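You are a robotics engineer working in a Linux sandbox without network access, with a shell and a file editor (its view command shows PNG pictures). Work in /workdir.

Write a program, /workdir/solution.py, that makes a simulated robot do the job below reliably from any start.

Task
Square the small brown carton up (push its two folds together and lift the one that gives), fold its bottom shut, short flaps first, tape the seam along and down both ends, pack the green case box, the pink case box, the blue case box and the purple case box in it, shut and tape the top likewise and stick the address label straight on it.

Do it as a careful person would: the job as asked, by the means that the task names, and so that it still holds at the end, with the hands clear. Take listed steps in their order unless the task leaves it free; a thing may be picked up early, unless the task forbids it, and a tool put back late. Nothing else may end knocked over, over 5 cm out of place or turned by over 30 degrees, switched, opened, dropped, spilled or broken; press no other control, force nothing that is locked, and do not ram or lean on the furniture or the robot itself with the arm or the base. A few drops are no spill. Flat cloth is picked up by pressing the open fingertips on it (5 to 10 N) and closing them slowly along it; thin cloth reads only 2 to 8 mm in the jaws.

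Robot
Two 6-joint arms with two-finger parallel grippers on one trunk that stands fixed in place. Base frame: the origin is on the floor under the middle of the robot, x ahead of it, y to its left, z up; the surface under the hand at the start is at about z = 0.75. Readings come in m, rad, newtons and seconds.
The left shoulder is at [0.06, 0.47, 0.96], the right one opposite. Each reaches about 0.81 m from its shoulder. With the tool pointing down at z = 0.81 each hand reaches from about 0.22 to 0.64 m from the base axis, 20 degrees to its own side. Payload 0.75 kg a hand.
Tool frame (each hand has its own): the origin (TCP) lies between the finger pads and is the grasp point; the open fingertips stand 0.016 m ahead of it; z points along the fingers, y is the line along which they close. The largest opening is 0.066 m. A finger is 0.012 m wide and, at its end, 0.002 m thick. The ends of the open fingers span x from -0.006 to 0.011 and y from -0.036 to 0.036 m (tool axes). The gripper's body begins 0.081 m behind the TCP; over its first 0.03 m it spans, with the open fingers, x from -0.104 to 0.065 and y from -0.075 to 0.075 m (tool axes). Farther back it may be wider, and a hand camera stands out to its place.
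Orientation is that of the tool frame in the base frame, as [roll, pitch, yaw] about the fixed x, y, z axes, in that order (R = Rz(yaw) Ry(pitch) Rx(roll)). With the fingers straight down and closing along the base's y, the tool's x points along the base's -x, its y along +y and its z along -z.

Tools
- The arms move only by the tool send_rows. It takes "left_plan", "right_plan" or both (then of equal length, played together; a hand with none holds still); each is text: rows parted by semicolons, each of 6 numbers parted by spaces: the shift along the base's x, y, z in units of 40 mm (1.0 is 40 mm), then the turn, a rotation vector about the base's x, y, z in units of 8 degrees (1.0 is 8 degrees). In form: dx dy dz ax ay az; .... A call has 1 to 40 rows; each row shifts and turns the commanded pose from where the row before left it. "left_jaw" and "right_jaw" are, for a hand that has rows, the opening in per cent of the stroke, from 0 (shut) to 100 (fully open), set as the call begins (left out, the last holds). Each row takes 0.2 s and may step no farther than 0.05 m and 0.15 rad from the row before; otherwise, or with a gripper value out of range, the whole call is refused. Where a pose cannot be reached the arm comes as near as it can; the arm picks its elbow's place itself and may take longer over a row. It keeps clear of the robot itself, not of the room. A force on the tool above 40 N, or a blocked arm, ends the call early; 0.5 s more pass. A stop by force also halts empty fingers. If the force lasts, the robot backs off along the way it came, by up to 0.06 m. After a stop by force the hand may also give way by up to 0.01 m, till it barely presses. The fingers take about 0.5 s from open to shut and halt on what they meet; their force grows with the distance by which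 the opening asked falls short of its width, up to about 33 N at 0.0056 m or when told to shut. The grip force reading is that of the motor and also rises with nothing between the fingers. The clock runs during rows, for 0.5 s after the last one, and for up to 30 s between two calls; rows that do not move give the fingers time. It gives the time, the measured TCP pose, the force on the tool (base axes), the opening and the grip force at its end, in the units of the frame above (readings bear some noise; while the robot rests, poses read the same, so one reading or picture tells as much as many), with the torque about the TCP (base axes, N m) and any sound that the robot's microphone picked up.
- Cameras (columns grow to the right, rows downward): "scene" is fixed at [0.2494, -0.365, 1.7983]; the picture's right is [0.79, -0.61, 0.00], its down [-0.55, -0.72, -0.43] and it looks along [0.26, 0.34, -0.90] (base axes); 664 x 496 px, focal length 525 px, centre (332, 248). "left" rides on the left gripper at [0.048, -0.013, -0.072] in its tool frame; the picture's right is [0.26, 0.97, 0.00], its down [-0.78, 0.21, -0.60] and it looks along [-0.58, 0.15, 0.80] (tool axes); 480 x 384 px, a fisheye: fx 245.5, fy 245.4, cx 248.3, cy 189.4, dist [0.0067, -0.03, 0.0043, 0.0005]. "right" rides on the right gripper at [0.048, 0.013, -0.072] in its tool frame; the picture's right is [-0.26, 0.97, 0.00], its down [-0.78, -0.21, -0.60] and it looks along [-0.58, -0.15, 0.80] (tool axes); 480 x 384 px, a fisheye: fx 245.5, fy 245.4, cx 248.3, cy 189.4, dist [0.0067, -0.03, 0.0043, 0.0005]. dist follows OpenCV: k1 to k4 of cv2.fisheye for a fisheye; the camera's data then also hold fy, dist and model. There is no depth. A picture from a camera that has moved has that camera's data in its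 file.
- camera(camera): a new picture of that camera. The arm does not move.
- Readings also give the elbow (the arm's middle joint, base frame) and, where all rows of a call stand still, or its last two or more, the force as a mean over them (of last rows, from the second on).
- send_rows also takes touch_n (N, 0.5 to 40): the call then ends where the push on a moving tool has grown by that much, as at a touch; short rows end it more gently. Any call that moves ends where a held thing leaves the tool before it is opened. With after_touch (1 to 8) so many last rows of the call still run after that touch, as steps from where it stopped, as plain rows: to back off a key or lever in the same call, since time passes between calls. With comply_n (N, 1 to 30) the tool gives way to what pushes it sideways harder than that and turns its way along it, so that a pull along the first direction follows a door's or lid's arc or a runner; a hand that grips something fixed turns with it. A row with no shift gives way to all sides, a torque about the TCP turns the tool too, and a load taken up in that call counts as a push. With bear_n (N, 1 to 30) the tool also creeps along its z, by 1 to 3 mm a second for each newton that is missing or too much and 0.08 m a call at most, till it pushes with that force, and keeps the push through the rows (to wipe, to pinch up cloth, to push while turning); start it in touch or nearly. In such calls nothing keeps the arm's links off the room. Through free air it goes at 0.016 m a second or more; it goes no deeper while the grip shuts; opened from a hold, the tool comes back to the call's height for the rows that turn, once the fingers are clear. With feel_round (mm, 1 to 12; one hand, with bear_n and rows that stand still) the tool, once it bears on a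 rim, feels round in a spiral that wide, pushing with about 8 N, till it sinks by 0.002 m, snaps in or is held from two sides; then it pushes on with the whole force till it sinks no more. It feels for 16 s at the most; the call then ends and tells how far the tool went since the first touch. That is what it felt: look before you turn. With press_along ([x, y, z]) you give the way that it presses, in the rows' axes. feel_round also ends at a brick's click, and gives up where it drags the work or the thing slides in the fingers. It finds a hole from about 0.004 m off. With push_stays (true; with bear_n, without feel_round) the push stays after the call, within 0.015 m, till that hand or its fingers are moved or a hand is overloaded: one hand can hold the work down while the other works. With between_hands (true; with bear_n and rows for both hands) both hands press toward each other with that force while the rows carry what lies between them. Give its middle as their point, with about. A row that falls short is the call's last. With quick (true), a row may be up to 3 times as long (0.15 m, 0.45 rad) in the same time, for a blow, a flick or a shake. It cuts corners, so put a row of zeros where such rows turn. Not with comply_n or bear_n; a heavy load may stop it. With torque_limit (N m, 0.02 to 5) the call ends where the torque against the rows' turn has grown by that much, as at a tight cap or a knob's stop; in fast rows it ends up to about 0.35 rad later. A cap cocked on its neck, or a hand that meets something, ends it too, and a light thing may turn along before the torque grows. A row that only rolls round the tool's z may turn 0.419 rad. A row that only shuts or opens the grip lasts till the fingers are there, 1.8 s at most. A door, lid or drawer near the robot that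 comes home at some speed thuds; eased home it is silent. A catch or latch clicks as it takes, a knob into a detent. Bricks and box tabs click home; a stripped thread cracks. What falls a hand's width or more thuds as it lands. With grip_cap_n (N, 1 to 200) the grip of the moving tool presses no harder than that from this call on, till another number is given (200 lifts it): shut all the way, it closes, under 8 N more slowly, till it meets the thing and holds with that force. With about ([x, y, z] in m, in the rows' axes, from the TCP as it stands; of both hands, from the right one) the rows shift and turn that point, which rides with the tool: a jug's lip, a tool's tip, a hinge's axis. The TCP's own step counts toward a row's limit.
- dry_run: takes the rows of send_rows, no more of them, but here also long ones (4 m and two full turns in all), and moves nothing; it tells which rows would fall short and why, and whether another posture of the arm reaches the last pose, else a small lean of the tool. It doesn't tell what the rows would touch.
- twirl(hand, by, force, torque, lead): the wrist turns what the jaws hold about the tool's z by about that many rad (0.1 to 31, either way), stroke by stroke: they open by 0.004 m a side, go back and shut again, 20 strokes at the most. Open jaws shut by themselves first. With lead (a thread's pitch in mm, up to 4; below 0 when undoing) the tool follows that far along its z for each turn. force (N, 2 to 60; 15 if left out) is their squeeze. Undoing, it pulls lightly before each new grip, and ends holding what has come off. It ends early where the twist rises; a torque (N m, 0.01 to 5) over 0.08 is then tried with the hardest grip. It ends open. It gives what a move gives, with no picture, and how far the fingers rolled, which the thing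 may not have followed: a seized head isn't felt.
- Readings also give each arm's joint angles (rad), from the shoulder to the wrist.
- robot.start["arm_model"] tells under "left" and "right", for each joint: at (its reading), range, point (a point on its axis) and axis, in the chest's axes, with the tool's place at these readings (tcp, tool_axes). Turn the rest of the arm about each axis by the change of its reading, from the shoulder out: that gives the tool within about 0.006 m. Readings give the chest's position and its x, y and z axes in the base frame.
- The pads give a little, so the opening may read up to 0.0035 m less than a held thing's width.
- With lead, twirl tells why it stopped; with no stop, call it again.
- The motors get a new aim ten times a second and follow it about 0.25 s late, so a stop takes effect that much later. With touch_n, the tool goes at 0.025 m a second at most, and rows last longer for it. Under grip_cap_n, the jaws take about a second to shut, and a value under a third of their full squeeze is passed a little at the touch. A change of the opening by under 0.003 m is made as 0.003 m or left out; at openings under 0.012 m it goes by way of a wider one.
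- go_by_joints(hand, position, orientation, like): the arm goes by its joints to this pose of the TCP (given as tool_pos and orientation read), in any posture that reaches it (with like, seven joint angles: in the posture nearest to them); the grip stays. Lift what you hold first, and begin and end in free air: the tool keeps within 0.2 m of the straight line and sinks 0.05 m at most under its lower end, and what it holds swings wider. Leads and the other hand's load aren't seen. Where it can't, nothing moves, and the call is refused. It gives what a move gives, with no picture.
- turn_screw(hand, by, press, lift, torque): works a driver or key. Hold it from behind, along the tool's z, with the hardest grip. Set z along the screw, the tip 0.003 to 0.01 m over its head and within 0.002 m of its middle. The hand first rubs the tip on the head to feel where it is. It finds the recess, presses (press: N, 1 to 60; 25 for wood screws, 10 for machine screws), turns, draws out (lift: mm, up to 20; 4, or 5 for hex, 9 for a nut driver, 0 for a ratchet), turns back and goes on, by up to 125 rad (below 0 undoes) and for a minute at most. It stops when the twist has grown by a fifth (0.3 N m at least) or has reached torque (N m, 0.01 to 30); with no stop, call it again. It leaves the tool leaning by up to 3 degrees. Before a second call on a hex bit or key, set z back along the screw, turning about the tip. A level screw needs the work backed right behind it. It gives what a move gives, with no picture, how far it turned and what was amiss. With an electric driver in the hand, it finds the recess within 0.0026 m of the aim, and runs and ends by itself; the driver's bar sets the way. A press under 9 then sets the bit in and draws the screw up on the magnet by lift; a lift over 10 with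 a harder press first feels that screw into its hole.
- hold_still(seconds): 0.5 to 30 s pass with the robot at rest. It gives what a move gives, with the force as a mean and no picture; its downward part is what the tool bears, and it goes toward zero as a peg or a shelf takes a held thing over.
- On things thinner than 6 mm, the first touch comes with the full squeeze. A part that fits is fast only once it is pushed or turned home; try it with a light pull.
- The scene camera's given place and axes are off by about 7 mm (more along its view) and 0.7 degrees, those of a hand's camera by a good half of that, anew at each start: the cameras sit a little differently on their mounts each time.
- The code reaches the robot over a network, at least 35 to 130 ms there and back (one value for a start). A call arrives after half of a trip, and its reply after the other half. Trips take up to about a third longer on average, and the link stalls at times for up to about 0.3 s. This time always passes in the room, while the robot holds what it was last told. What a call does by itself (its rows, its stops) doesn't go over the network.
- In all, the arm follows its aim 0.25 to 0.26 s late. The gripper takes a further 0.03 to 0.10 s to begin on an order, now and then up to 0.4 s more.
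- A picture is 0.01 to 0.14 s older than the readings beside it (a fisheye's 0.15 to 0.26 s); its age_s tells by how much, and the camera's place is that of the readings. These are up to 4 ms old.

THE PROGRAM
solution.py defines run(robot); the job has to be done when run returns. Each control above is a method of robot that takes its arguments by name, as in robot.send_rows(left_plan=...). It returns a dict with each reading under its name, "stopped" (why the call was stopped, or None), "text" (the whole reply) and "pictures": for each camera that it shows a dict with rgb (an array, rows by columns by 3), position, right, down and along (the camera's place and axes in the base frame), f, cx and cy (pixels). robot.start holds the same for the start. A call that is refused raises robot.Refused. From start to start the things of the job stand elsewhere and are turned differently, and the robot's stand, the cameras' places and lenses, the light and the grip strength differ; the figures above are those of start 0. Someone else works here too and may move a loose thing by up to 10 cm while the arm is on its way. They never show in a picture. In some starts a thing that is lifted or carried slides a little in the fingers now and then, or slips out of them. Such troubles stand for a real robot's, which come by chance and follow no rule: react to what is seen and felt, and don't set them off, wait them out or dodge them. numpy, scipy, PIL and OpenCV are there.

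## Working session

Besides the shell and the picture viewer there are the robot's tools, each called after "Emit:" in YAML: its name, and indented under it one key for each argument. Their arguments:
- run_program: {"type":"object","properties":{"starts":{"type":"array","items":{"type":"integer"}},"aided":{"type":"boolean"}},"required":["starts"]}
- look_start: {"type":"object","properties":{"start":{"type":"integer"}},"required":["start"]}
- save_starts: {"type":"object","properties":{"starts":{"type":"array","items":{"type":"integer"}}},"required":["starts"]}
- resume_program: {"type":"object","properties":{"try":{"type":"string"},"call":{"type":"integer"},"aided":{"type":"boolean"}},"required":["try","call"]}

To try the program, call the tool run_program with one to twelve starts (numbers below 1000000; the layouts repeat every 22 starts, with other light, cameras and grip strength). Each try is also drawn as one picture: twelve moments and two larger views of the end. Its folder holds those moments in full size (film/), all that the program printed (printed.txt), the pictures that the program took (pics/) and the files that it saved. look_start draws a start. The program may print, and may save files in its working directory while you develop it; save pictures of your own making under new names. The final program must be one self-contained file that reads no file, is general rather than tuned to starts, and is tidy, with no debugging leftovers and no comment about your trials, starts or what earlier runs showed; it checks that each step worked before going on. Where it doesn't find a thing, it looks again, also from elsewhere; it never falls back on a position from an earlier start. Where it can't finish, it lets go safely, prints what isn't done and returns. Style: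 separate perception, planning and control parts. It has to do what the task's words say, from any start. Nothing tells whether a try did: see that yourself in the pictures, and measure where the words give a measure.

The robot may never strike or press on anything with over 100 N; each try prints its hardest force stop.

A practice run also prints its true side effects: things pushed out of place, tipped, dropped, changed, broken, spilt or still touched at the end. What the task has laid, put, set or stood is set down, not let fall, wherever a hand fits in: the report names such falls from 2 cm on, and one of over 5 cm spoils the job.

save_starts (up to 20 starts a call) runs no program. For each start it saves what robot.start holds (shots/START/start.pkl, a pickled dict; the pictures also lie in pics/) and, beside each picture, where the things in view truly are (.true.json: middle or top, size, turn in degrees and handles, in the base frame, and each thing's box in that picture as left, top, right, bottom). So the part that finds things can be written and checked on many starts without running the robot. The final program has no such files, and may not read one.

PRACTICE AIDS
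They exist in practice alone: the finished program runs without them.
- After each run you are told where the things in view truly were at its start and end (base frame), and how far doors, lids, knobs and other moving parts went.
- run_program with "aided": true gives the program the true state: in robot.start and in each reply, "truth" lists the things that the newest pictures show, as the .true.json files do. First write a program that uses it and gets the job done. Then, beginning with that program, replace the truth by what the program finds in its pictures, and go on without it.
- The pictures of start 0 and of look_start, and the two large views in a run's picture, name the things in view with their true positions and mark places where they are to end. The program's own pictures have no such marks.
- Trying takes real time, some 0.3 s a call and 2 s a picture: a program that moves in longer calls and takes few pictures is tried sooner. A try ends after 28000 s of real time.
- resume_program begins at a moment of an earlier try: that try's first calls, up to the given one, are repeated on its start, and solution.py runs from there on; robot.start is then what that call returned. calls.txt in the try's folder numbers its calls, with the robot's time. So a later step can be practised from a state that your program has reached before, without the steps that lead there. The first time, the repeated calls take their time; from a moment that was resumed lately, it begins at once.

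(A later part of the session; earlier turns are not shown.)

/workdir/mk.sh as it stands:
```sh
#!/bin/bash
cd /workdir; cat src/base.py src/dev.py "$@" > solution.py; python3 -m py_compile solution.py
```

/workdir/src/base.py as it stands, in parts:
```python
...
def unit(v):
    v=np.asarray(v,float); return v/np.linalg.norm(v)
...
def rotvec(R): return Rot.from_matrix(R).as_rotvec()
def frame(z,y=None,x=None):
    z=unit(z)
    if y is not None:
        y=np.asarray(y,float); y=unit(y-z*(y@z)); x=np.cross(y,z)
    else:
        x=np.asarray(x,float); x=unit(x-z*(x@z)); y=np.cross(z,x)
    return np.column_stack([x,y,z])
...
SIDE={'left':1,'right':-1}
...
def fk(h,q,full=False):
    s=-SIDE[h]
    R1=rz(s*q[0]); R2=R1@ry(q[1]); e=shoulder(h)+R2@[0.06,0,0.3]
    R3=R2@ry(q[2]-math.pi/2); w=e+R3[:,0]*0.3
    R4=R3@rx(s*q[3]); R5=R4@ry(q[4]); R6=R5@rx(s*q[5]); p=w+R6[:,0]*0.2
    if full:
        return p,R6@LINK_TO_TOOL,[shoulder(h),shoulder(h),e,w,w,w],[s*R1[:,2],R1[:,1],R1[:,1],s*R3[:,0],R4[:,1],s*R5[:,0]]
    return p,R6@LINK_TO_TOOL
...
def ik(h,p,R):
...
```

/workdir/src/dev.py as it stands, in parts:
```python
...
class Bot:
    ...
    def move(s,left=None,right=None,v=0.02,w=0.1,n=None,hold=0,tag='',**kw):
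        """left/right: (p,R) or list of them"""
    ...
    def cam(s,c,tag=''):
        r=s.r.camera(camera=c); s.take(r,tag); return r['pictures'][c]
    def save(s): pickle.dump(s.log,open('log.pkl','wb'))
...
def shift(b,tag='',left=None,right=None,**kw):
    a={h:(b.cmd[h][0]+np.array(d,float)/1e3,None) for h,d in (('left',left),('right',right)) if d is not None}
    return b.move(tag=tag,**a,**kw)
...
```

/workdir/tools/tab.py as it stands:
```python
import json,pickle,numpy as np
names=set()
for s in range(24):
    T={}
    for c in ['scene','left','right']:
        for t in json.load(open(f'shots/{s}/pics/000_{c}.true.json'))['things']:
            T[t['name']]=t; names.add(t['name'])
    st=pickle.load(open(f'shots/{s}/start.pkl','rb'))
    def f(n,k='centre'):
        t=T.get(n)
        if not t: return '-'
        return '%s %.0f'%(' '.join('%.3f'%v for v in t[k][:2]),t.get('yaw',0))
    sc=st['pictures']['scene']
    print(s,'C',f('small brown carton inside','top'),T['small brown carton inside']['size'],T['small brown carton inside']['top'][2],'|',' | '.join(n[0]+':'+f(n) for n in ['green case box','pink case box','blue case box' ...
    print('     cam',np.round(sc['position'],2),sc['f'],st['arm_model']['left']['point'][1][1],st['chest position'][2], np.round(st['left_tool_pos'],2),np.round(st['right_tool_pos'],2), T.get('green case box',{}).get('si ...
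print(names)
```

```bash
cd /workdir; cat tools/T.py tools/pics.py tools/sheet.py; ls shots/1 shots/1/pics; cat shots/1/pics/*scene*.true.json | head -c 5000; ls view
```

```text
import sys,json,pickle,glob,os
sys.path.insert(0,'/workdir/tools')
for f in ['base','cam']: exec(open(f'/workdir/src/{f}.py').read())
from PIL import Image
from sheet import sheet
np.set_printoptions(precision=4,suppress=True,linewidth=170)
def loadpic(path):
    d=json.load(open(path[:-4]+'.json')); d['rgb']=np.asarray(Image.open(path).convert('RGB')); return d
def truth(s):
    T={}
    for k in (s%22,s%22+22,s):
      for c in ['scene','left','right']:
        f=f'/workdir/shots/{k}/pics/000_{c}.true.json'
        if os.path.exists(f):
          for t in json.load(open(f))['things']: T[t['name']]=t
    return T
def draw(v,segs,img=None,scale=2,col=(255,0,0)):
    if img is None: img=cv2.resize(v.rgb,None,fx=scale,fy=scale,interpolation=cv2.INTER_CUBIC)
    for a,b in segs:
        P=np.linspace(a,b,12)
        if (((P-v.t)@v.R)[:,2]<0.005).any(): continue
        uv=(v.project(P)+0.5)*scale-0.5
        cv2.polylines(img,[np.round(uv*8).astype(np.int32)],False,col,1,cv2.LINE_AA,3)
    return img
def boxsegs(c,size,yaw,top=True):
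    R=rz(D(yaw)); h=np.array(size)/2
    P=[np.array(c)+R@(h*[a,b,1]) for a,b in [(1,1),(1,-1),(-1,-1),(-1,1)]]
    return [(P[i],P[(i+1)%4]) for i in range(4)]
def rectify(v,origin,ex,ey,xr,yr,res=0.0005,grid=0.01):
    xs=np.arange(xr[0],xr[1],res); ys=np.arange(yr[1],yr[0],-res)
    X,Y=np.meshgrid(xs,ys); P=np.array(origin)+X[...,None]*np.array(ex)+Y[...,None]*np.array(ey)
    uv=v.project(P).astype(np.float32); im=cv2.remap(v.rgb,uv[...,0],uv[...,1],cv2.INTER_CUBIC)
    if grid:
        o=im.copy()
        for x in np.arange(math.ceil(xr[0]/grid)*grid,xr[1],grid):
            i=int(round((x-xr[0])/res)); big=round(x/grid)%5==0; cv2.line(o,(i,0),(i,len(ys)),(0,0,255) if big else (0,255,255),1)
            if big: cv2.putText(im,'%d'%round(x*1e3),(i+2,24),0,0.4,(0,0,255));cv2.putText(o,'%d'%round(x*1e3),(i+2,24),0,0.4,(0,0,255))
        for y in np.arange(math.ceil(yr[0]/grid)*grid,yr[1],grid):
            j=int(round((yr[1]-y)/res)); big=round(y/grid)%5==0; cv2.line(o,(0,j),(len(xs),j),(0,0,255) if big else (0,255,255),1)
            if big: cv2.putText(im,'%d'%round(y*1e3),(2,j-2),0,0.4,(0,0,255));cv2.putText(o,'%d'%round(y*1e3),(2,j-2),0,0.4,(0,0,255))
        im=cv2.addWeighted(im,0.75,o,0.25,0)
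    return im
import sys,glob
sys.path.insert(0,'/workdir/tools')
from sheet import sheet
# pics.py run cols scale filter [slice]
fs=sorted(glob.glob('/workdir/runs/%s*/pics/*%s.png'%(sys.argv[1],sys.argv[4] if len(sys.argv)>4 else '')))
fs=[f for f in fs if '/000_' not in f]
if len(sys.argv)>5: fs=eval('fs[%s]'%sys.argv[5]) if ':' in sys.argv[5] else [fs[int(i)] for i in sys.argv[5].split(',')]
from PIL import Image
ims=[Image.open(f).convert('RGB') for f in fs]
if any(i.width>500 for i in ims): ims=[i if i.width>500 else i.resize((620,496),Image.BICUBIC) for i in ims]
sheet(ims,'/workdir/view/a.png',int(sys.argv[2]),float(sys.argv[3]),[f.split('/')[-1][:-4] for f in fs])
import sys
from PIL import Image, ImageDraw
def sheet(files,out,cols=3,scale=1.0,labels=None):
    ims=[Image.open(f).convert('RGB') if isinstance(f,str) else f for f in files]
    w=max(i.width for i in ims);h=max(i.height for i in ims)
    w=int(w*scale);h=int(h*scale)
    rows=(len(ims)+cols-1)//cols
    S=Image.new('RGB',(w*cols,h*rows))
    for k,i in enumerate(ims):
        i=i.resize((int(i.width*scale),int(i.height*scale)),Image.LANCZOS)
        d=ImageDraw.Draw(i)
        t=labels[k] if labels else (files[k][-28:] if isinstance(files[k],str) else str(k))
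        d.rectangle([0,0,6*len(t)+4,12],fill=(0,0,0)); d.text((2,0),t,fill=(255,255,0))
        S.paste(i,((k%cols)*w,(k//cols)*h))
    S.save(out)
if __name__=='__main__':
    sheet(sys.argv[4:],sys.argv[1],int(sys.argv[2]),float(sys.argv[3]))
shots/1:
pics
start.pkl

shots/1/pics:
000_left.json
000_left.png
000_left.true.json
000_right.json
000_right.png
000_right.true.json
000_scene.json
000_scene.png
000_scene.true.json
{"time_s": 0.0, "things": [{"name": "green case box", "centre": [0.346, 0.102, 0.769], "size": [0.1, 0.054, 0.038], "yaw": -41.0, "tilt": 0, "foot_top_z": [0.75, 0.788], "box": [226, 263, 281, 303]}, {"name": "small brown carton inside", "top": [0.435, -0.085, 0.838], "size": [0.228, 0.158], "yaw": -90.0}, {"name": "pink case box", "centre": [0.376, 0.24, 0.769], "size": [0.1, 0.054, 0.038], "yaw": 170.0, "tilt": 0, "foot_top_z": [0.75, 0.788], "box": [190, 209, 236, 262]}, {"name": "blue case box", "centre": [0.487, 0.139, 0.769], "size": [0.1, 0.054, 0.038], "yaw": 90.0, "tilt": 0, "foot_top_z": [0.75, 0.788], "box": [251, 194, 305, 243]}, {"name": "purple case box", "centre": [0.692, -0.273, 0.769], "size": [0.1, 0.054, 0.038], "yaw": -83.0, "tilt": 0, "foot_top_z": [0.75, 0.788], "box": [466, 222, 525, 268]}, {"name": "address label", "centre": [0.625, 0.16, 0.825], "size": [0.076, 0.114, 0.0], "yaw": -90.0, "tilt": 0, "foot_top_z": [0.824, 0.826], "box": [274, 122, 336, 184]}, {"name": "small brown carton back bottom flap", "centre": [0.386, -0.255, 0.762], "handles": [[0.351, -0.294, 0.762]], "moves": "turns", "axis": [0.0, -1.0, 0.0], "pivot": [0.429, -0.255, 0.762], "now": 0.0, "shut_open": [90.0, 0.0], "box": [350, 325, 471, 416]}, {"name": "small brown carton front bottom flap", "centre": [0.386, -0.085, 0.752], "handles": [[0.351, -0.046, 0.752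]], "moves": "turns", "axis": [0.0, 1.0, 0.0], "pivot": [0.429, -0.085, 0.752], "now": 0.0, "shut_open": [90.0, 0.0], "box": [282, 303, 356, 349]}, {"name": "small brown carton back wall", "centre": [0.48, -0.255, 0.762], "moves": "turns", "axis": [-1.0, 0.0, 0.0], "pivot": [0.48, -0.375, 0.76], "now": 178.0, "shut_open": [90.0, 0.0], "box": [378, 272, 498, 380]}, {"name": "small brown carton left bottom flap", "centre": [0.39, -0.05, 0.759], "handles": [[0.355, -0.077, 0.76]], "moves": "turns", "axis": [0.0, -1.0, 0.03], "pivot": [0.433, -0.05, 0.759], "now": 0.0, "shut_open": [90.0, 0.0], "box": [283, 268, 360, 346]}, {"name": "small brown carton left wall", "centre": [0.48, -0.05, 0.759], "moves": "turns", "axis": [-1.0, 0.0, 0.0], "pivot": [0.48, -0.135, 0.76], "now": 2.0, "shut_open": [90.0, 0.0], "box": [305, 231, 397, 303]}, {"name": "small brown carton back top flap", "centre": [0.574, -0.255, 0.762], "handles": [[0.609, -0.255, 0.762]], "moves": "turns", "axis": [0.0, 1.0, 0.0], "pivot": [0.531, -0.255, 0.762], "now": 0.0, "shut_open": [90.0, 0.0], "box": [400, 240, 518, 336]}, {"name": "small brown carton front top flap", "centre": [0.574, -0.085, 0.752], "handles": [[0.609, -0.085, 0.752]], "moves": "turns", "axis": [0.0, -1.0, 0.0], "pivot": [0.531, -0.085, 0.752], "now": 0.0, "shut_open": [90.0, 0.0], "box": [353, 199, 420, 273]}, {"name": "small brown carton left top flap", "centre": [0.57, -0.05, 0.759], "handles": [[0.605, -0.05, 0.759]], "moves": "turns", "axis": [0.0, 1.0, -0.03], "pivot": [0.527, -0.05, 0.759], "now": 0.0, "shut_open": [90.0, 0.0], "box": [331, 200, 417, 273]}, {"name": "red tape gun", "centre": [0.499, -0.503, 0.779], "size": [0.307, 0.125, 0.058], "yaw": 5.0, "tilt": 0, "foot_top_z": [0.75, 0.808], "handles": [[0.407, -0.528, 0.779]],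 "box": [518, 329, 614, 467]}, {"name": "label feeder", "centre": [0.651, 0.16, 0.787], "size": [0.12, 0.118, 0.075], "yaw": -90.0, "tilt": 0, "foot_top_z": [0.75, 0.825], "box": [275, 107, 351, 188]}]}a.png
b.png
```

Emit:
look_start:
  start: 1

```text
time_s: 0.0
left_tool_pos: [0.3226, 0.1475, 1.0587]
left_orientation: [3.129, -0.007, -3.142]
left_contact_force: [-0.1, -0.3, -0.5]
left_moment: [-0.05, 0.01, 0.03]
left_finger_gap: 0.0659
left_finger_force: 0.0
left_joint angles: [0.888, 0.204, 0.0, 1.311, -0.002, 1.641, 0.887]
left_elbow: [0.1349, 0.378, 1.242]
right_tool_pos: [0.3772, -0.1803, 1.01]
right_orientation: [-3.131, -0.01, -3.14]
right_contact_force: [-0.2, 0.2, 0.2]
right_moment: [0.03, -0.02, 0.02]
right_finger_gap: 0.0659
right_finger_force: 0.1
right_joint angles: [0.74, 0.257, 0.0, 1.4, 0.0, 1.501, 0.738]
right_elbow: [0.159, -0.38, 1.2348]
chest position: [0.0, 0.0001, 0.9601]
chest axes: [[1.0, 0.0, 0.0], [0.0, 1.0, 0.0], [0.0, 0.0, 1.0]]
pictures: runs/012_start1/pics/000_scene.png, runs/012_start1/pics/000_right.png, runs/012_start1/pics/000_left.png
```

View /workdir/runs/012_start1/pics/000_scene.png

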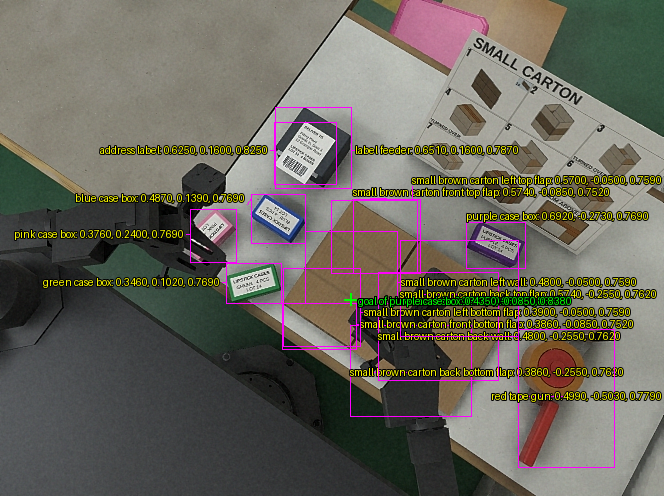

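```bash
cd /workdir; python3 tools/tab.py 2>/dev/null | head -40; cat exp/e4.py; cat exp/e3.py | head -50
```

```text
0 C 0.453 -0.054 -92 [0.228, 0.158] 0.838 | g:0.535 0.256 -120 | p:0.374 0.186 5 | b:0.501 0.141 14 | p:0.690 -0.155 26 | l:0.680 0.106 -76 | r:-
     cam [ 0.25 -0.36  1.8 ] 524.9 0.47 0.96 [0.38 0.18 1.  ] [ 0.33 -0.12  1.03] [0.1, 0.054, 0.038] None [0.75, 0.825]
1 C 0.435 -0.085 -90 [0.228, 0.158] 0.838 | g:0.346 0.102 -41 | p:0.376 0.240 170 | b:0.487 0.139 90 | p:0.692 -0.273 -83 | l:0.651 0.160 -90 | r:0.499 -0.503 5
     cam [ 0.32 -0.12  1.84] 529.5 0.47 0.9601 [0.32 0.15 1.06] [ 0.38 -0.18  1.01] [0.1, 0.054, 0.038] [0.307, 0.125, 0.058] [0.75, 0.825]
2 C 0.427 -0.042 -107 [0.228, 0.158] 0.838 | g:0.392 0.154 98 | p:0.309 0.292 46 | b:0.506 0.171 63 | p:0.628 -0.281 67 | l:0.673 0.168 -60 | r:-
     cam [0.22 0.   1.82] 490.5 0.47 0.9601 [0.36 0.21 1.05] [ 0.34 -0.1   1.04] [0.1, 0.054, 0.038] None [0.75, 0.825]
3 C 0.392 -0.067 -93 [0.228, 0.158] 0.838 | g:0.385 0.203 4 | p:0.504 0.169 -90 | b:0.620 0.096 49 | p:0.657 -0.251 134 | l:- | r:-
     cam [0.3  0.26 1.74] 444.2 0.47 0.9597 [0.32 0.15 1.05] [ 0.33 -0.14  1.06] [0.1, 0.054, 0.038] None None
4 C 0.379 -0.279 -83 [0.228, 0.158] 0.838 | g:0.354 -0.101 -177 | p:0.322 0.063 -89 | b:0.494 0.013 -60 | p:0.634 -0.129 -96 | l:- | r:0.449 -0.653 5
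     cam [0.07 0.2  2.01] 575.0 0.47 0.9602 [0.38 0.64 1.03] [ 0.37 -0.3   1.01] [0.1, 0.054, 0.038] [0.307, 0.125, 0.058] None
5 C 0.372 -0.055 -91 [0.228, 0.158] 0.838 | g:0.323 0.170 -17 | p:0.305 0.282 -92 | b:0.470 0.200 -138 | p:0.638 0.110 177 | l:0.649 0.225 -84 | r:-
     cam [ 0.3  -0.16  1.83] 514.6 0.47 0.9598 [0.34 0.24 1.08] [ 0.35 -0.05  0.96] [0.1, 0.054, 0.038] None [0.75, 0.825]
6 C 0.435 -0.035 -90 [0.228, 0.158] 0.838 | g:0.347 0.157 0 | p:0.393 0.293 163 | b:0.502 0.210 -87 | p:0.699 -0.167 71 | l:0.651 0.210 -90 | r:-
     cam [ 0.31 -0.26  1.81] 538.0 0.47 0.9602 [0.37 0.2  1.04] [ 0.35 -0.06  0.99] [0.1, 0.054, 0.038] None [0.75, 0.825]
7 C 0.420 0.017 -103 [0.228, 0.158] 0.838 | g:0.406 0.201 83 | p:0.347 0.336 -52 | b:0.530 0.302 -90 | p:0.649 -0.229 103 | l:0.656 0.237 -113 | r:0.499 -0.403 5
     cam [ 0.3  -0.03  1.85] 507.5 0.47 0.96 [0.35 0.23 1.07] [ 0.35 -0.06  0.96] [0.1, 0.054, 0.038] [0.307, 0.125, 0.058] [0.75, 0.825]
8 C 0.437 -0.008 -107 [0.228, 0.158] 0.838 | g:0.451 0.189 -3 | p:0.299 0.241 -93 | b:0.458 0.324 115 | p:0.654 -0.245 -114 | l:0.625 0.218 -69 | r:-
     cam [0.26 0.24 1.83] 415.6 0.47 0.9599 [0.31 0.18 1.08] [ 0.35 -0.06  0.99] [0.1, 0.054, 0.038] None [0.75, 0.825]
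9 C 0.380 -0.051 -92 [0.228, 0.158] 0.838 | g:0.452 0.158 160 | p:0.320 0.205 -113 | b:0.462 0.270 -177 | p:0.609 -0.240 -79 | l:0.666 0.203 -59 | r:-
     cam [ 0.25 -0.12  1.82] 546.4 0.47 0.9601 [0.35 0.22 1.  ] [ 0.33 -0.13  1.02] [0.1, 0.054, 0.038] None [0.75, 0.825]
10 C 0.450 -0.041 -98 [0.228, 0.158] 0.838 | g:0.376 0.189 -57 | p:0.411 0.342 22 | b:0.493 0.157 -77 | p:0.672 -0.129 75 | l:- | r:-
     cam [-0.22  0.52  1.39] 681.4 0.47 0.9599 [0.35 0.23 1.04] [ 0.34 -0.08  0.99] [0.1, 0.054, 0.038] None None
11 C 0.394 -0.092 -72 [0.228, 0.158] 0.838 | g:0.424 0.127 76 | p:0.428 0.249 7 | b:0.560 0.272 -70 | p:0.692 -0.267 123 | l:0.633 0.119 -114 | r:-
     cam [ 0.32 -0.23  1.8 ] 529.6 0.47 0.9598 [0.36 0.22 0.98] [ 0.28 -0.09  1.09] [0.1, 0.054, 0.038] None [0.75, 0.825]
12 C 0.424 -0.045 -100 [0.228, 0.158] 0.838 | g:0.321 0.163 154 | p:0.347 0.341 16 | b:0.507 0.170 -122 | p:0.644 -0.156 162 | l:0.679 0.159 -104 | r:0.449 -0.453 5
     cam [0.27 0.07 1.87] 494.0 0.47 0.9601 [0.31 0.17 1.04] [ 0.34 -0.09  1.01] [0.1, 0.054, 0.038] [0.307, 0.125, 0.058] [0.75, 0.825]
13 C 0.374 -0.094 -75 [0.228, 0.158] 0.838 | g:0.511 0.144 -108 | p:0.373 0.130 -22 | b:0.533 0.284 -180 | p:0.701 -0.221 -95 | l:0.675 0.091 -105 | r:-
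     cam [0.29 0.11 1.82] 438.4 0.47 0.9599 [0.37 0.19 1.03] [ 0.38 -0.18  0.99] [0.1, 0.054, 0.038] None [0.75, 0.825]
14 C 0.353 -0.083 -85 [0.228, 0.158] 0.838 | g:0.372 0.122 -8 | p:0.373 0.234 -117 | b:0.524 0.132 -166 | p:0.609 -0.181 92 | l:- | r:-
     cam [ 0.27 -0.    1.85] 485.1 0.47 0.96 [0.31 0.17 1.05] [ 0.27 -0.1   1.08] [0.1, 0.054, 0.038] None None
15 C 0.367 -0.042 -85 [0.228, 0.158] 0.838 | g:0.324 0.158 -41 | p:0.325 0.305 165 | b:0.479 0.199 -59 | p:0.632 -0.219 -74 | l:0.669 0.137 -58 | r:-
     cam [0.1  0.1  2.17] 616.1 0.47 0.96 [0.36 0.22 1.04] [ 0.28 -0.09  1.07] [0.1, 0.054, 0.038] None [0.75, 0.825]
16 C 0.415 -0.173 -90 [0.228, 0.158] 0.838 | g:0.390 0.063 2 | p:0.453 0.234 -22 | b:0.534 0.054 -83 | p:0.717 -0.238 101 | l:- | r:-
     cam [0.12 0.09 1.94] 482.1 0.47 0.9598 [0.35 0.69 0.96] [ 0.32 -0.15  1.06] [0.1, 0.054, 0.038] None None
17 C 0.380 -0.095 -95 [0.228, 0.158] 0.838 | g:0.477 0.099 101 | p:0.351 0.094 -13 | b:0.623 -0.092 108 | p:0.674 -0.346 163 | l:- | r:0.499 -0.503 5
     cam [0.29 0.16 1.81] 456.5 0.47 0.96 [0.28 0.09 1.06] [ 0.35 -0.23  0.99] [0.1, 0.054, 0.038] [0.307, 0.125, 0.058] None
18 C 0.369 -0.052 -89 [0.228, 0.158] 0.838 | g:0.315 0.153 -59 | p:0.319 0.289 113 | b:0.426 0.177 79 | p:0.669 -0.143 -80 | l:0.678 0.144 -63 | r:-
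     cam [ 0.18 -0.03  1.82] 559.1 0.47 0.96 [0.37 0.19 0.98] [ 0.27 -0.1   1.07] [0.1, 0.054, 0.038] None [0.75, 0.825]
19 C 0.385 -0.235 -90 [0.228, 0.158] 0.838 | g:0.637 -0.144 -103 | p:0.326 0.017 -121 | b:0.474 0.044 -118 | p:0.651 -0.359 -3 | l:0.601 0.010 -90 | r:-
     cam [ 0.28 -0.13  1.82] 420.3 0.47 0.96 [0.28 0.05 1.05] [ 0.33 -0.26  1.06] [0.1, 0.054, 0.038] None [0.75, 0.825]
def run(robot):
    b=Bot(robot)
    b.move(left=([0.3,0.4,1.05],None),v=0.04)
    z=unit([0.6,0.8,0])
    for k,(y,x) in enumerate([(None,[0,0,-1]),([0,0,1],None),([0,0,-1],None)]):
        R=frame(z,y=y,x=x); t=(np.array([0.36,-0.07,1.42]),R)
        b.move(right=t,v=0.04,w=0.14,right_jaw=100); settle(b,right=t); b.cam('scene')
        if k==0: b.move(right=(None,None),n=4,right_jaw=0); b.cam('scene')
    b.save()
def run(robot):
    b=Bot(robot); resume(b,'006_start1',14)
    RR=frame([0,math.sin(D(10)),-math.cos(D(10))],x=[0,-1,0])
    RL=frame([0.15,-math.sin(D(35)),-math.cos(D(35))],x=[0,1,0])
    b.move(left=(b.cmd['left'][0]+[0,-0.01,-0.002],RL),right=(b.cmd['right'][0]+[0,0.01,0.002],None),tag='lean'); tr(b)
    for d in [(0,20,6),(0,20,3)]:
        shift(b,'up',[0,0,0],d,n=4); tr(b)
    b.cam('left');b.cam('right')
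    for d in [(0,25,0),(0,25,-3),(0,25,-6),(0,20,-8)]:
        shift(b,'over',[0,0,0],d,n=4); tr(b)
    b.cam('left');b.cam('right')
    shift(b,'out',[0,0,0],[0,-70,5],n=8); tr(b)
    shift(b,'out',[0,0,0],[0,-50,0],n=8); tr(b)
    robot.hold_still(seconds=15); tr(b)
    b.save()
```

```bash
cd /workdir; cat exp/e6.py; cat runs/010_start1/printed.txt | cut -c1-220 | head -60; ls runs/010_start1 runs/010_start1/pics runs/010_start1/film
```

```text
def run(robot):
    b=Bot(robot)
    grabgun(b,[0.499,-0.503,0.779],5)
    RL=frame([0.15,-math.sin(D(35)),-math.cos(D(35))],x=[0,1,0])
    s=unit([-0.95,0.2,0]); p0=np.array([0.59,-0.25,0.775])
    b.move(left=at([0.5,-0.10,0.85],RL),right=gunpose(p0+[0,0,0.1],s,45),v=0.03,tag='_')
    t=gunpose(p0+[0,0,0.03],s,45)
    b.move(left=at([0.5,-0.10,0.745],RL),right=t,v=0.015,tag='l'); settle(b,right=t); tr(b,cam='left',only='gun')
    for i in range(4):
        shift(b,'dn',None,[0,0,-15],n=3); tr(b,cam='left',only='gun')
    for i in range(3):
        shift(b,'pull',None,s*35,n=5); tr(b,cam='left',only='gun')
    tr(b)
    shift(b,'up',None,s*30+[0,0,70],n=8); tr(b,cam='left',only='gun')
    shift(b,'up',None,s*-40+[0,0,30],n=8); tr(b,cam='left',only='gun'); tr(b)
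    b.save()
grip   #5 t8 | R 463 -523 779 e(-5 2 6) r(1 0 1) F(-5 1 7) g21.6 
l      #8 t17 | L 488 -80 778 e(-10 10 20) r(1 2 0) F(-12 12 3) g65.9 | R 488 -230 968 e(0 -2 12) r(-1 0 -2) F(1 1 0) g21.6 
settle #9 t18 | R 487 -226 957 e(-2 1 13) r(-1 0 -2) F(1 2 -1) g21.6 
  T  gun [0.528, -0.237, 0.948] y-14 t91
dn     #11 t19 | R 488 -228 941 e(-1 -1 12) r(0 1 -2) F(2 1 1) g21.6 
  T  gun [0.53, -0.239, 0.932] y-15 t91
dn     #13 t20 | R 488 -228 926 e(-1 -1 12) r(-1 1 -2) F(2 1 0) g21.6 
  T  gun [0.53, -0.24, 0.917] y-15 t91
dn     #15 t21 | R 489 -227 916 e(0 0 17) r(-1 0 -1) F(1 1 4) g21.6 
  T  gun [0.532, -0.239, 0.909] y-14 t91
dn     #17 t23 | R 490 -225 911 e(1 2 27) r(-1 -3 0) F(2 1 9) g22.0 
  T  gun [0.534, -0.237, 0.905] y-13 t91
pull   #19 t24 | R 457 -220 900 e(3 0 16) r(-2 -2 0) F(9 2 2) g23.4 
  T  gun [0.501, -0.231, 0.898] y-13 t91
pull   #21 t26 | R 424 -213 901 e(4 -1 17) r(-2 -2 0) F(8 4 2) g23.4 
  T  gun [0.468, -0.225, 0.898] y-14 t91
pull   #23 t28 | R 390 -206 902 e(3 0 18) r(-2 -2 0) F(8 4 2) g23.4 
  T  gun [0.434, -0.217, 0.899] y-14 t91
  T  gun [0.434, -0.217, 0.899] y-14 t91; in [0.435, -0.087, 0.841] y-90; lewa 2
up     #26 t30 | R 352 -203 953 e(-4 -3 -1) r(-2 2 -2) F(2 2 -11) g22.0 
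  T  gun [0.395, -0.213, 0.943] y-15 t91
up     #28 t32 | R 392 -210 986 e(-4 -2 2) r(-2 2 -2) F(-4 -3 -5) g22.0 
  T  gun [0.432, -0.219, 0.975] y-14 t91
  T  gun [0.432, -0.219, 0.975] y-14 t91; in [0.435, -0.085, 0.838] y-90; lewa 2
runs/010_start1:
calls.txt
film
film.png
log.pkl
pics
printed.txt
solution.py

runs/010_start1/film:
00_0s.png
01_6s.png
02_6s.png
03_15s.png
04_20s.png
05_20s.png
06_26s.png
07_26s.png
08_28s.png
09_32s.png
10_32s.png
11_32s.png

runs/010_start1/pics:
000_left.json
000_left.png
000_right.json
000_right.png
000_scene.json
000_scene.png
012_left.json
012_left.png
014_left.json
014_left.png
017_left.json
017_left.png
019_left.json
019_left.png
021_left.json
021_left.png
023_left.json
023_left.png
026_left.json
026_left.png
028_left.json
028_left.png
029_scene.json
029_scene.png
031_left.json
031_left.png
033_left.json
033_left.png
034_scene.json
034_scene.png
```

```bash
cd /workdir; python3 tools/pics.py 010 2 1.5 left 3,6,7,8
```

```text
(no output)
```

View /workdir/view/a.png

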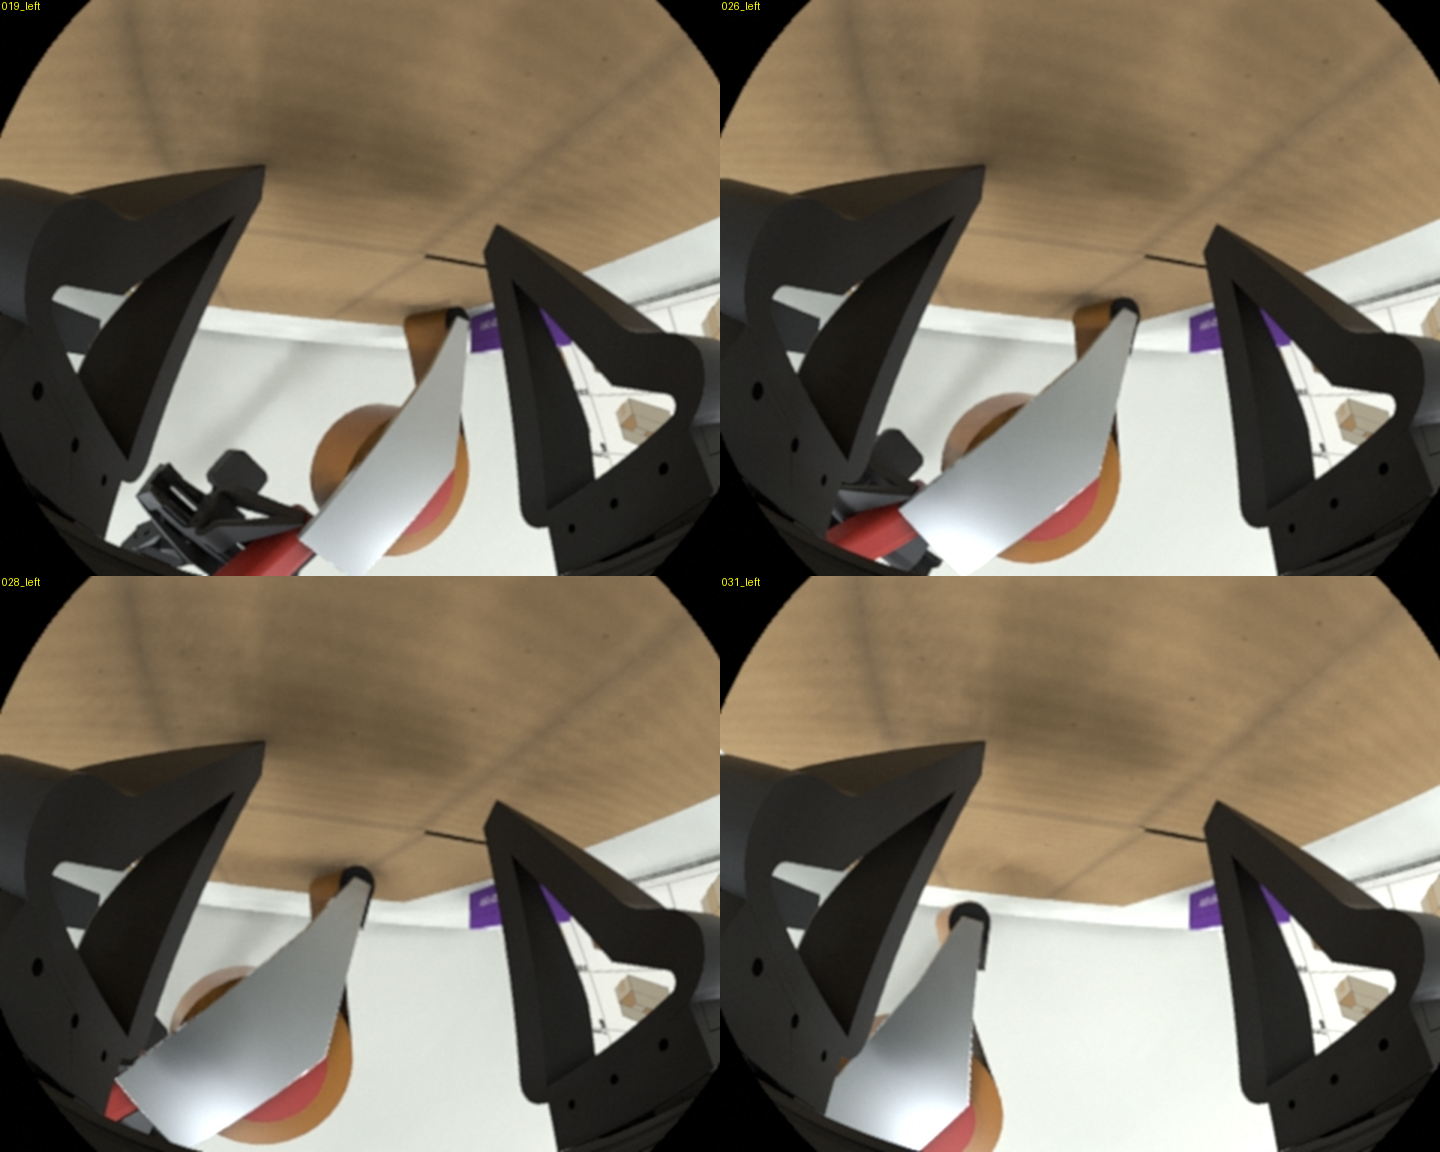

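```bash
cd /workdir; cat exp/e2.py; cut -c1-200 runs/006_start1/printed.txt | head -40; cut -c1-200 runs/007_start1/printed.txt | head -30
```

```text
def run(robot):
    b=Bot(robot)
    x=0.48; yl=0.035; yr=-0.375
    for ll,lr in [(15,-5),(15,10)]:
        RL=frame([0.15,-math.sin(D(ll)),-math.cos(D(ll))],x=[0,1,0])
        RR=frame([0,math.sin(D(lr)),-math.cos(D(lr))],x=[0,-1,0])
        b.move(left=at([x,yl+0.02,0.84],RL),right=at([x,yr-0.02,0.84],RR),left_jaw=0,right_jaw=0,tag='_above')
        tl=at([x,yl+0.018,0.775],RL); trr=at([x,yr-0.018,0.775],RR)
        b.move(left=tl,right=trr,v=0.01,tag='_low'); settle(b,left=tl,right=trr)
        shift(b,'down',[0,0,-26],[0,0,-26],n=5)
        for i in range(5):
            shift(b,'in',[0,-14,0],[0,14,0],n=4)
            if i>1: tr(b)
        b.cam('left');b.cam('right')
        for i in range(2):
            shift(b,'up',[0,0,0],[0,0,15],n=4); tr(b)
        shift(b,'_up',[0,0,0],[0,0,-30],n=4)
        shift(b,'_out',[0,70,0],[0,-70,0],n=8)
        tr(b)
    b.save()
up     #1 t40 | L 506 34 764 e(20 26 1) r(1 0 2) F(-11 27 5) g0.0 | R 480 -384 802 e(-2 -24 -14) r(-2 2 -1) F(-3 -17 -3) g0.0 
  TRUTH  babo 0; bato 0; bawa 165; frbo 0; frto 0; gun [0.499, -0.503, 0.779] y5 t0; in [0.47, -0.091, 0.838] y-95; lebo 0; leto 0; lewa 14
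up     #3 t41 | L 506 33 764 e(20 25 1) r(1 0 2) F(-9 24 3) g0.0 | R 481 -378 825 e(-1 -18 -12) r(-1 1 -1) F(-4 -13 -3) g0.0 
  TRUTH  babo 0; bato 0; bawa 157; frbo 0; frto 0; gun [0.499, -0.503, 0.779] y5 t0; in [0.47, -0.092, 0.838] y-95; lebo 0; leto 0; lewa 22
up     #5 t43 | L 503 29 764 e(17 22 0) r(1 0 1) F(-8 19 4) g0.0 | R 482 -373 845 e(-1 -13 -12) r(-1 1 -1) F(-2 -8 -4) g0.0 
  TRUTH  babo 0; bato 0; bawa 150; frbo 0; frto 0; gun [0.499, -0.503, 0.779] y5 t0; in [0.467, -0.097, 0.839] y-95; lebo 0; leto 0; lewa 30
up     #7 t44 | L 499 25 764 e(13 17 0) r(1 0 1) F(-7 17 3) g0.0 | R 482 -365 865 e(0 -11 -11) r(-1 1 -1) F(-3 -8 -3) g0.0 
  TRUTH  babo 0; bato 0; bawa 141; frbo 0; frto 0; gun [0.499, -0.503, 0.779] y5 t0; in [0.464, -0.102, 0.839] y-95; lebo 0; leto 0; lewa 38; ribo 0
up     #9 t46 | L 496 21 764 e(10 14 0) r(1 0 1) F(-7 14 2) g0.0 | R 484 -352 884 e(2 -10 -11) r(-1 1 -1) F(-2 -7 -3) g0.0 
  TRUTH  babo 0; bato 0; bawa 133; frbo 0; frto 0; in [0.463, -0.106, 0.839] y-94; lebo 0; leto 0; lewa 46; ribo 0; rito 0
up     #11 t47 | L 495 20 764 e(8 12 0) r(1 0 1) F(-6 13 1) g0.0 | R 484 -336 900 e(2 -9 -10) r(-1 1 -1) F(-2 -5 -2) g0.0 
  TRUTH  babo 0; bato 0; bawa 125; frbo 0; frto 0; gun [0.499, -0.503, 0.779] y5 t0; lebo 0; leto 0; lewa 54; ribo 0; rito 0
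up     #13 t49 | L 494 18 764 e(7 10 1) r(1 0 1) F(-5 11 2) g0.0 | R 485 -319 912 e(3 -10 -9) r(-1 1 -1) F(-4 -8 -4) g0.0 
  TRUTH  babo 0; bato 0; bawa 117; frbo 0; frto 0; lebo 0; leto 0; lewa 62; ribo 0; rito 0
out    #17 t51 | L 488 11 764 e(1 4 1) r(0 0 0) F(-5 8 1) g0.0 | R 486 -357 913 e(4 2 -9) r(-1 1 0) F(13 2 -1) g0.0 
  TRUTH  C [0.502, -0.119, 0.764] y-92 t6; babo 0; bawa 137; frbo 0; in [0.459, -0.108, 0.85] y-92; lebo 0; leto 0; lewa 42; ribo 0; rito 0; riwa 42
  TRUTH  C [0.502, -0.12, 0.764] y-93 t6; babo 0; bawa 137; frbo 0; in [0.458, -0.109, 0.851] y-93; lebo 0; leto 0; lewa 42; ribo 0; rito 0; riwa 42
lean   #1 t50 | L 492 3 761 e(6 6 0) r(0 0 1) F(8 1 5) g0.0 | R 486 -306 921 e(4 -7 -3) r(-1 0 0) F(-6 -5 0) g0.0 
  TRUTH  C [0.509, -0.125, 0.754] y-95 t1; babo 0; bato 0; bawa 107; frbo 0; lebo 0; leto 0; lewa 72; ribo 0; rito 0; riwa 72
up     #3 t52 | L 492 3 761 e(6 5 0) r(0 0 1) F(8 -2 2) g0.0 | R 485 -284 932 e(2 -5 3) r(0 0 0) F(-11 -6 -1) g0.0 
  TRUTH  C [0.505, -0.126, 0.756] y-97 t2; babo 0; bato 0; bawa 100; frbo 0; lebo 0; leto 0; lewa 79; ribo 0; rito 0; riwa 79
up     #5 t53 | L 492 3 762 e(6 5 0) r(0 0 1) F(6 2 2) g0.0 | R 491 -277 934 e(8 -18 1) r(-1 -1 -1) F(-10 -15 -1) g0.0 
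  TRUTH  C [0.507, -0.126, 0.756] y-96 t2; babo 0; bato 0; bawa 98; frbo 0; lebo 3; leto 0; lewa 81; ribo 0; rito 0; riwa 81
over   #9 t55 | L 493 4 762 e(6 6 0) r(0 0 1) F(3 4 1) g0.4 | R 494 -263 933 e(12 -29 0) r(-2 -1 -2) F(-10 -21 -3) g0.0 
  TRUTH  C [0.531, -0.167, 0.757] y-86 t2; babo 0; bato 0; bawa 76; frbo 0; lebo 2; leto 0; lewa 103; ribo 0; rito 0; riwa 103
over   #11 t56 | L 496 8 761 e(10 10 0) r(0 0 2) F(3 10 2) g0.4 | R 504 -258 932 e(22 -49 2) r(-3 -1 -4) F(-9 -30 0) g0.0 
  TRUTH  C [0.538, -0.164, 0.756] y-85 t2; babo 0; bato 0; bawa 76; frbo 0; lebo 2; leto 0; lewa 104; ribo 0; rito 0; riwa 104
over   #13 t58 | L 500 11 761 e(14 13 0) r(0 1 3) F(4 12 2) g0.0 | R 519 -252 929 e(37 -68 5) r(-3 -2 -6) F(-8 -35 4) g0.0 
  TRUTH  C [0.554, -0.157, 0.756] y-82 t2; babo 0; bato 0; bawa 75; frbo 0; lebo 1; leto 0; lewa 104; ribo 0; rito 0; riwa 104
  STOP stopped in row 3 (right hand): the arm was blocked; the commanded pose is now the measured one
over   #15 t59 | L 501 12 762 e(0 0 0) r(0 0 0) F(-2 3 3) g0.4 | R 523 -254 929 e(0 0 0) r(0 0 0) F(5 1 2) g0.0 
  TRUTH  C [0.555, -0.144, 0.754] y-82 t1; babo 0; bato 0; bawa 80; frbo 0; lebo 1; leto 0; lewa 99; ribo 0; rito 0; riwa 99
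out    #19 t61 | L 501 12 762 e(0 0 0) r(0 0 0) F(0 0 0) g0.0 | R 522 -321 925 e(-1 3 -8) r(0 1 0) F(14 4 0) g0.0 
  TRUTH  C [0.552, -0.128, 0.752] y-84 t0; babo 0; bato 0; bawa 112; frbo 0; lebo 1; leto 0; lewa 67; ribo 0; rito 0; riwa 67
out    #21 t63 | L 501 12 762 e(0 0 0) r(0 0 0) F(1 -1 0) g0.0 | R 521 -370 925 e(-2 4 -8) r(0 1 0) F(12 3 1) g0.0 
  TRUTH  C [0.552, -0.128, 0.752] y-84 t0; babo 0; bawa 137; frbo 0; frto 1; in [0.508, -0.132, 0.838] y-84; lebo 1; leto 0; lewa 43; ribo 0; riwa 43
  TRUTH  C [0.552, -0.128, 0.752] y-84 t0; babo 0; bawa 137; frbo 0; frto 1; in [0.508, -0.132, 0.838] y-84; lebo 1; leto 0; lewa 43; ribo 0; riwa 43
```

```bash
cd /workdir; cat > tools/jfit.py <<'EOF'
exec(open('/workdir/tools/T.py').read())
def jac(h,q):
    p,R,P,A=fk(h,q,True)
    return np.array([np.r_[np.cross(a,p-o),a] for o,a in zip(P,A)]).T
def rows(runs):
    out=[]
    for r in runs:
        L=pickle.load(open(r,'rb')); prev={}
        for tag,rep,cmd in L:
            if 'left_tool_pos' not in rep: continue
            for h in SIDE:
                q=np.delete(np.array(rep[h+'_joint angles']),2)
                S=ik(h,*cmd[h])
                if rep.get('stopped') or not S: prev[h]=None; continue
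                qc=min(S,key=lambda s:np.abs(s-q).sum())
                tau=jac(h,q).T@np.r_[rep[h+'_contact_force'],rep[h+'_moment']]
                if prev.get(h) is not None: out.append(dict(h=h,q=q,qc=qc,tau=tau,dq=q-prev[h][0],dc=qc-prev[h][1],tag=tag,run=r))
                prev[h]=(q,qc)
    return out
if __name__=='__main__':
    R=rows(sorted(glob.glob('/workdir/runs/0*/log.pkl')))
    for h in SIDE:
        X=[r for r in R if r['h']==h]
        e=np.array([r['qc']-r['q'] for r in X]); t=np.array([r['tau'] for r in X]); dq=np.array([r['dq'] for r in X])
        print(h,len(X))
        for j in range(6):
            A=np.c_[t[:,j],np.ones(len(X))]; ok=np.abs(e[:,j])<0.3
            c=np.linalg.lstsq(A[ok],e[ok,j],rcond=None)[0]; res=e[ok,j]-A[ok]@c
            up=dq[:,j]>0.02; dn=dq[:,j]<-0.02
            print(j,'K %.1f off %.4f res %.4f  | e up %.4f (%.4f) dn %.4f (%.4f)'%(-1/c[0],c[1],res.std(),np.median(e[up,j]),e[up,j].std(),np.median(e[dn,j]),e[dn,j].std()))
EOF
python3 tools/jfit.py
```

```text
left 125
0 K 368.2 off 0.0160 res 0.0377  | e up 0.0873 (0.0751) dn 0.0045 (0.0403)
1 K 367.8 off 0.0094 res 0.0392  | e up 0.0127 (0.0431) dn -0.0077 (0.0611)
2 K 387.5 off 0.0079 res 0.0293  | e up 0.0137 (0.0338) dn -0.0099 (0.0687)
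3 K 76.1 off -0.0043 res 0.0064  | e up -0.0123 (1.0897) dn -0.9239 (0.6741)
4 K 901.5 off -0.0072 res 0.0117  | e up -0.0128 (0.4953) dn -0.0218 (0.3491)
5 K -207.5 off 0.0048 res 0.0072  | e up 0.0246 (0.7450) dn 0.0067 (1.0240)
right 137
0 K 146.3 off 0.0012 res 0.0092  | e up 0.0102 (0.0231) dn -0.0048 (0.0124)
1 K 140.6 off 0.0020 res 0.0191  | e up 0.0195 (0.0144) dn -0.0259 (0.0257)
2 K 414.2 off 0.0041 res 0.0152  | e up 0.0094 (0.0119) dn -0.0028 (0.0156)
3 K 120.9 off 0.0117 res 0.0461  | e up 0.0056 (0.0579) dn 0.0276 (0.0585)
4 K 261.2 off -0.0005 res 0.0234  | e up 0.0014 (0.0234) dn -0.0106 (0.0263)
5 K 20.7 off -0.0139 res 0.0445  | e up 0.0017 (0.7161) dn -0.0092 (0.0442)
```

```bash
cd /workdir
cat >> src/dev.py <<'EOF'
def between(a,b,n):
    w=rotvec(b[1]@a[1].T)
    return [(a[0]+(b[0]-a[0])*k/n,Rot.from_rotvec(w*k/n).as_matrix()@a[1]) for k in range(1,n+1)]
def follow(h,q,path):
    out=[]
    for p,R in path:
        S=ik(h,p,R)
        if not S: return None
        n=min(S,key=lambda s:np.abs(s-q).sum())
        if np.abs(n-q).max()>0.45: return None
        q=n; out.append(q)
    return out
EOF
cat > exp/cal.py <<'EOF'
def run(robot):
    b=Bot(robot); rng=np.random.default_rng(int(abs(b.cmd['left'][0][0])*1e4))
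    look=np.array([-0.58,0,0.8])
    def pick(h):
        while 1:
            p=np.array([rng.uniform(.28,.58),SIDE[h]*rng.uniform(.13,.40),rng.uniform(.93,1.15)])
            z=unit([rng.uniform(-.5,1.2),-SIDE[h]*rng.uniform(-.3,1.8),-1])
            R=frame(z,x=rng.normal(size=3)); c=R@look
            if c[2]>-0.4: continue
            g=p+c*(0.75-p[2])/c[2]
            if np.hypot(g[0]-.52,g[1]-.03)>0.22: continue
            Q=follow(h,b.q(h),between(b.cmd[h],(p,R),30))
            if Q is None or min(abs(q[4]) for q in Q)<0.3: continue
            if min((pp+RR@o)[1]*SIDE[h] for pp,RR in between(b.cmd[h],(p,R),8) for o in ([-.11,0,-.12],[.065,0,-.08],[0,.075,-.08],[0,-.075,-.08]))<0.02: continue
            return p,R
    for k in range(30):
        b.move(left=pick('left'),right=pick('right'),v=0.035,w=0.12,tag='_')
        for j in range(2):
            shift(b,'_',rng.normal(size=3)*(4+8*j),rng.normal(size=3)*(4+8*j),n=2)
        robot.hold_still(seconds=0.5)
        b.cam('left'); b.cam('right')
    for t,r,c in b.log:
        for p in (r.get('pictures') or {}).values(): p.pop('rgb',None)
    b.save()
EOF
./mk.sh exp/cal.py
```

```text
(no output)
```

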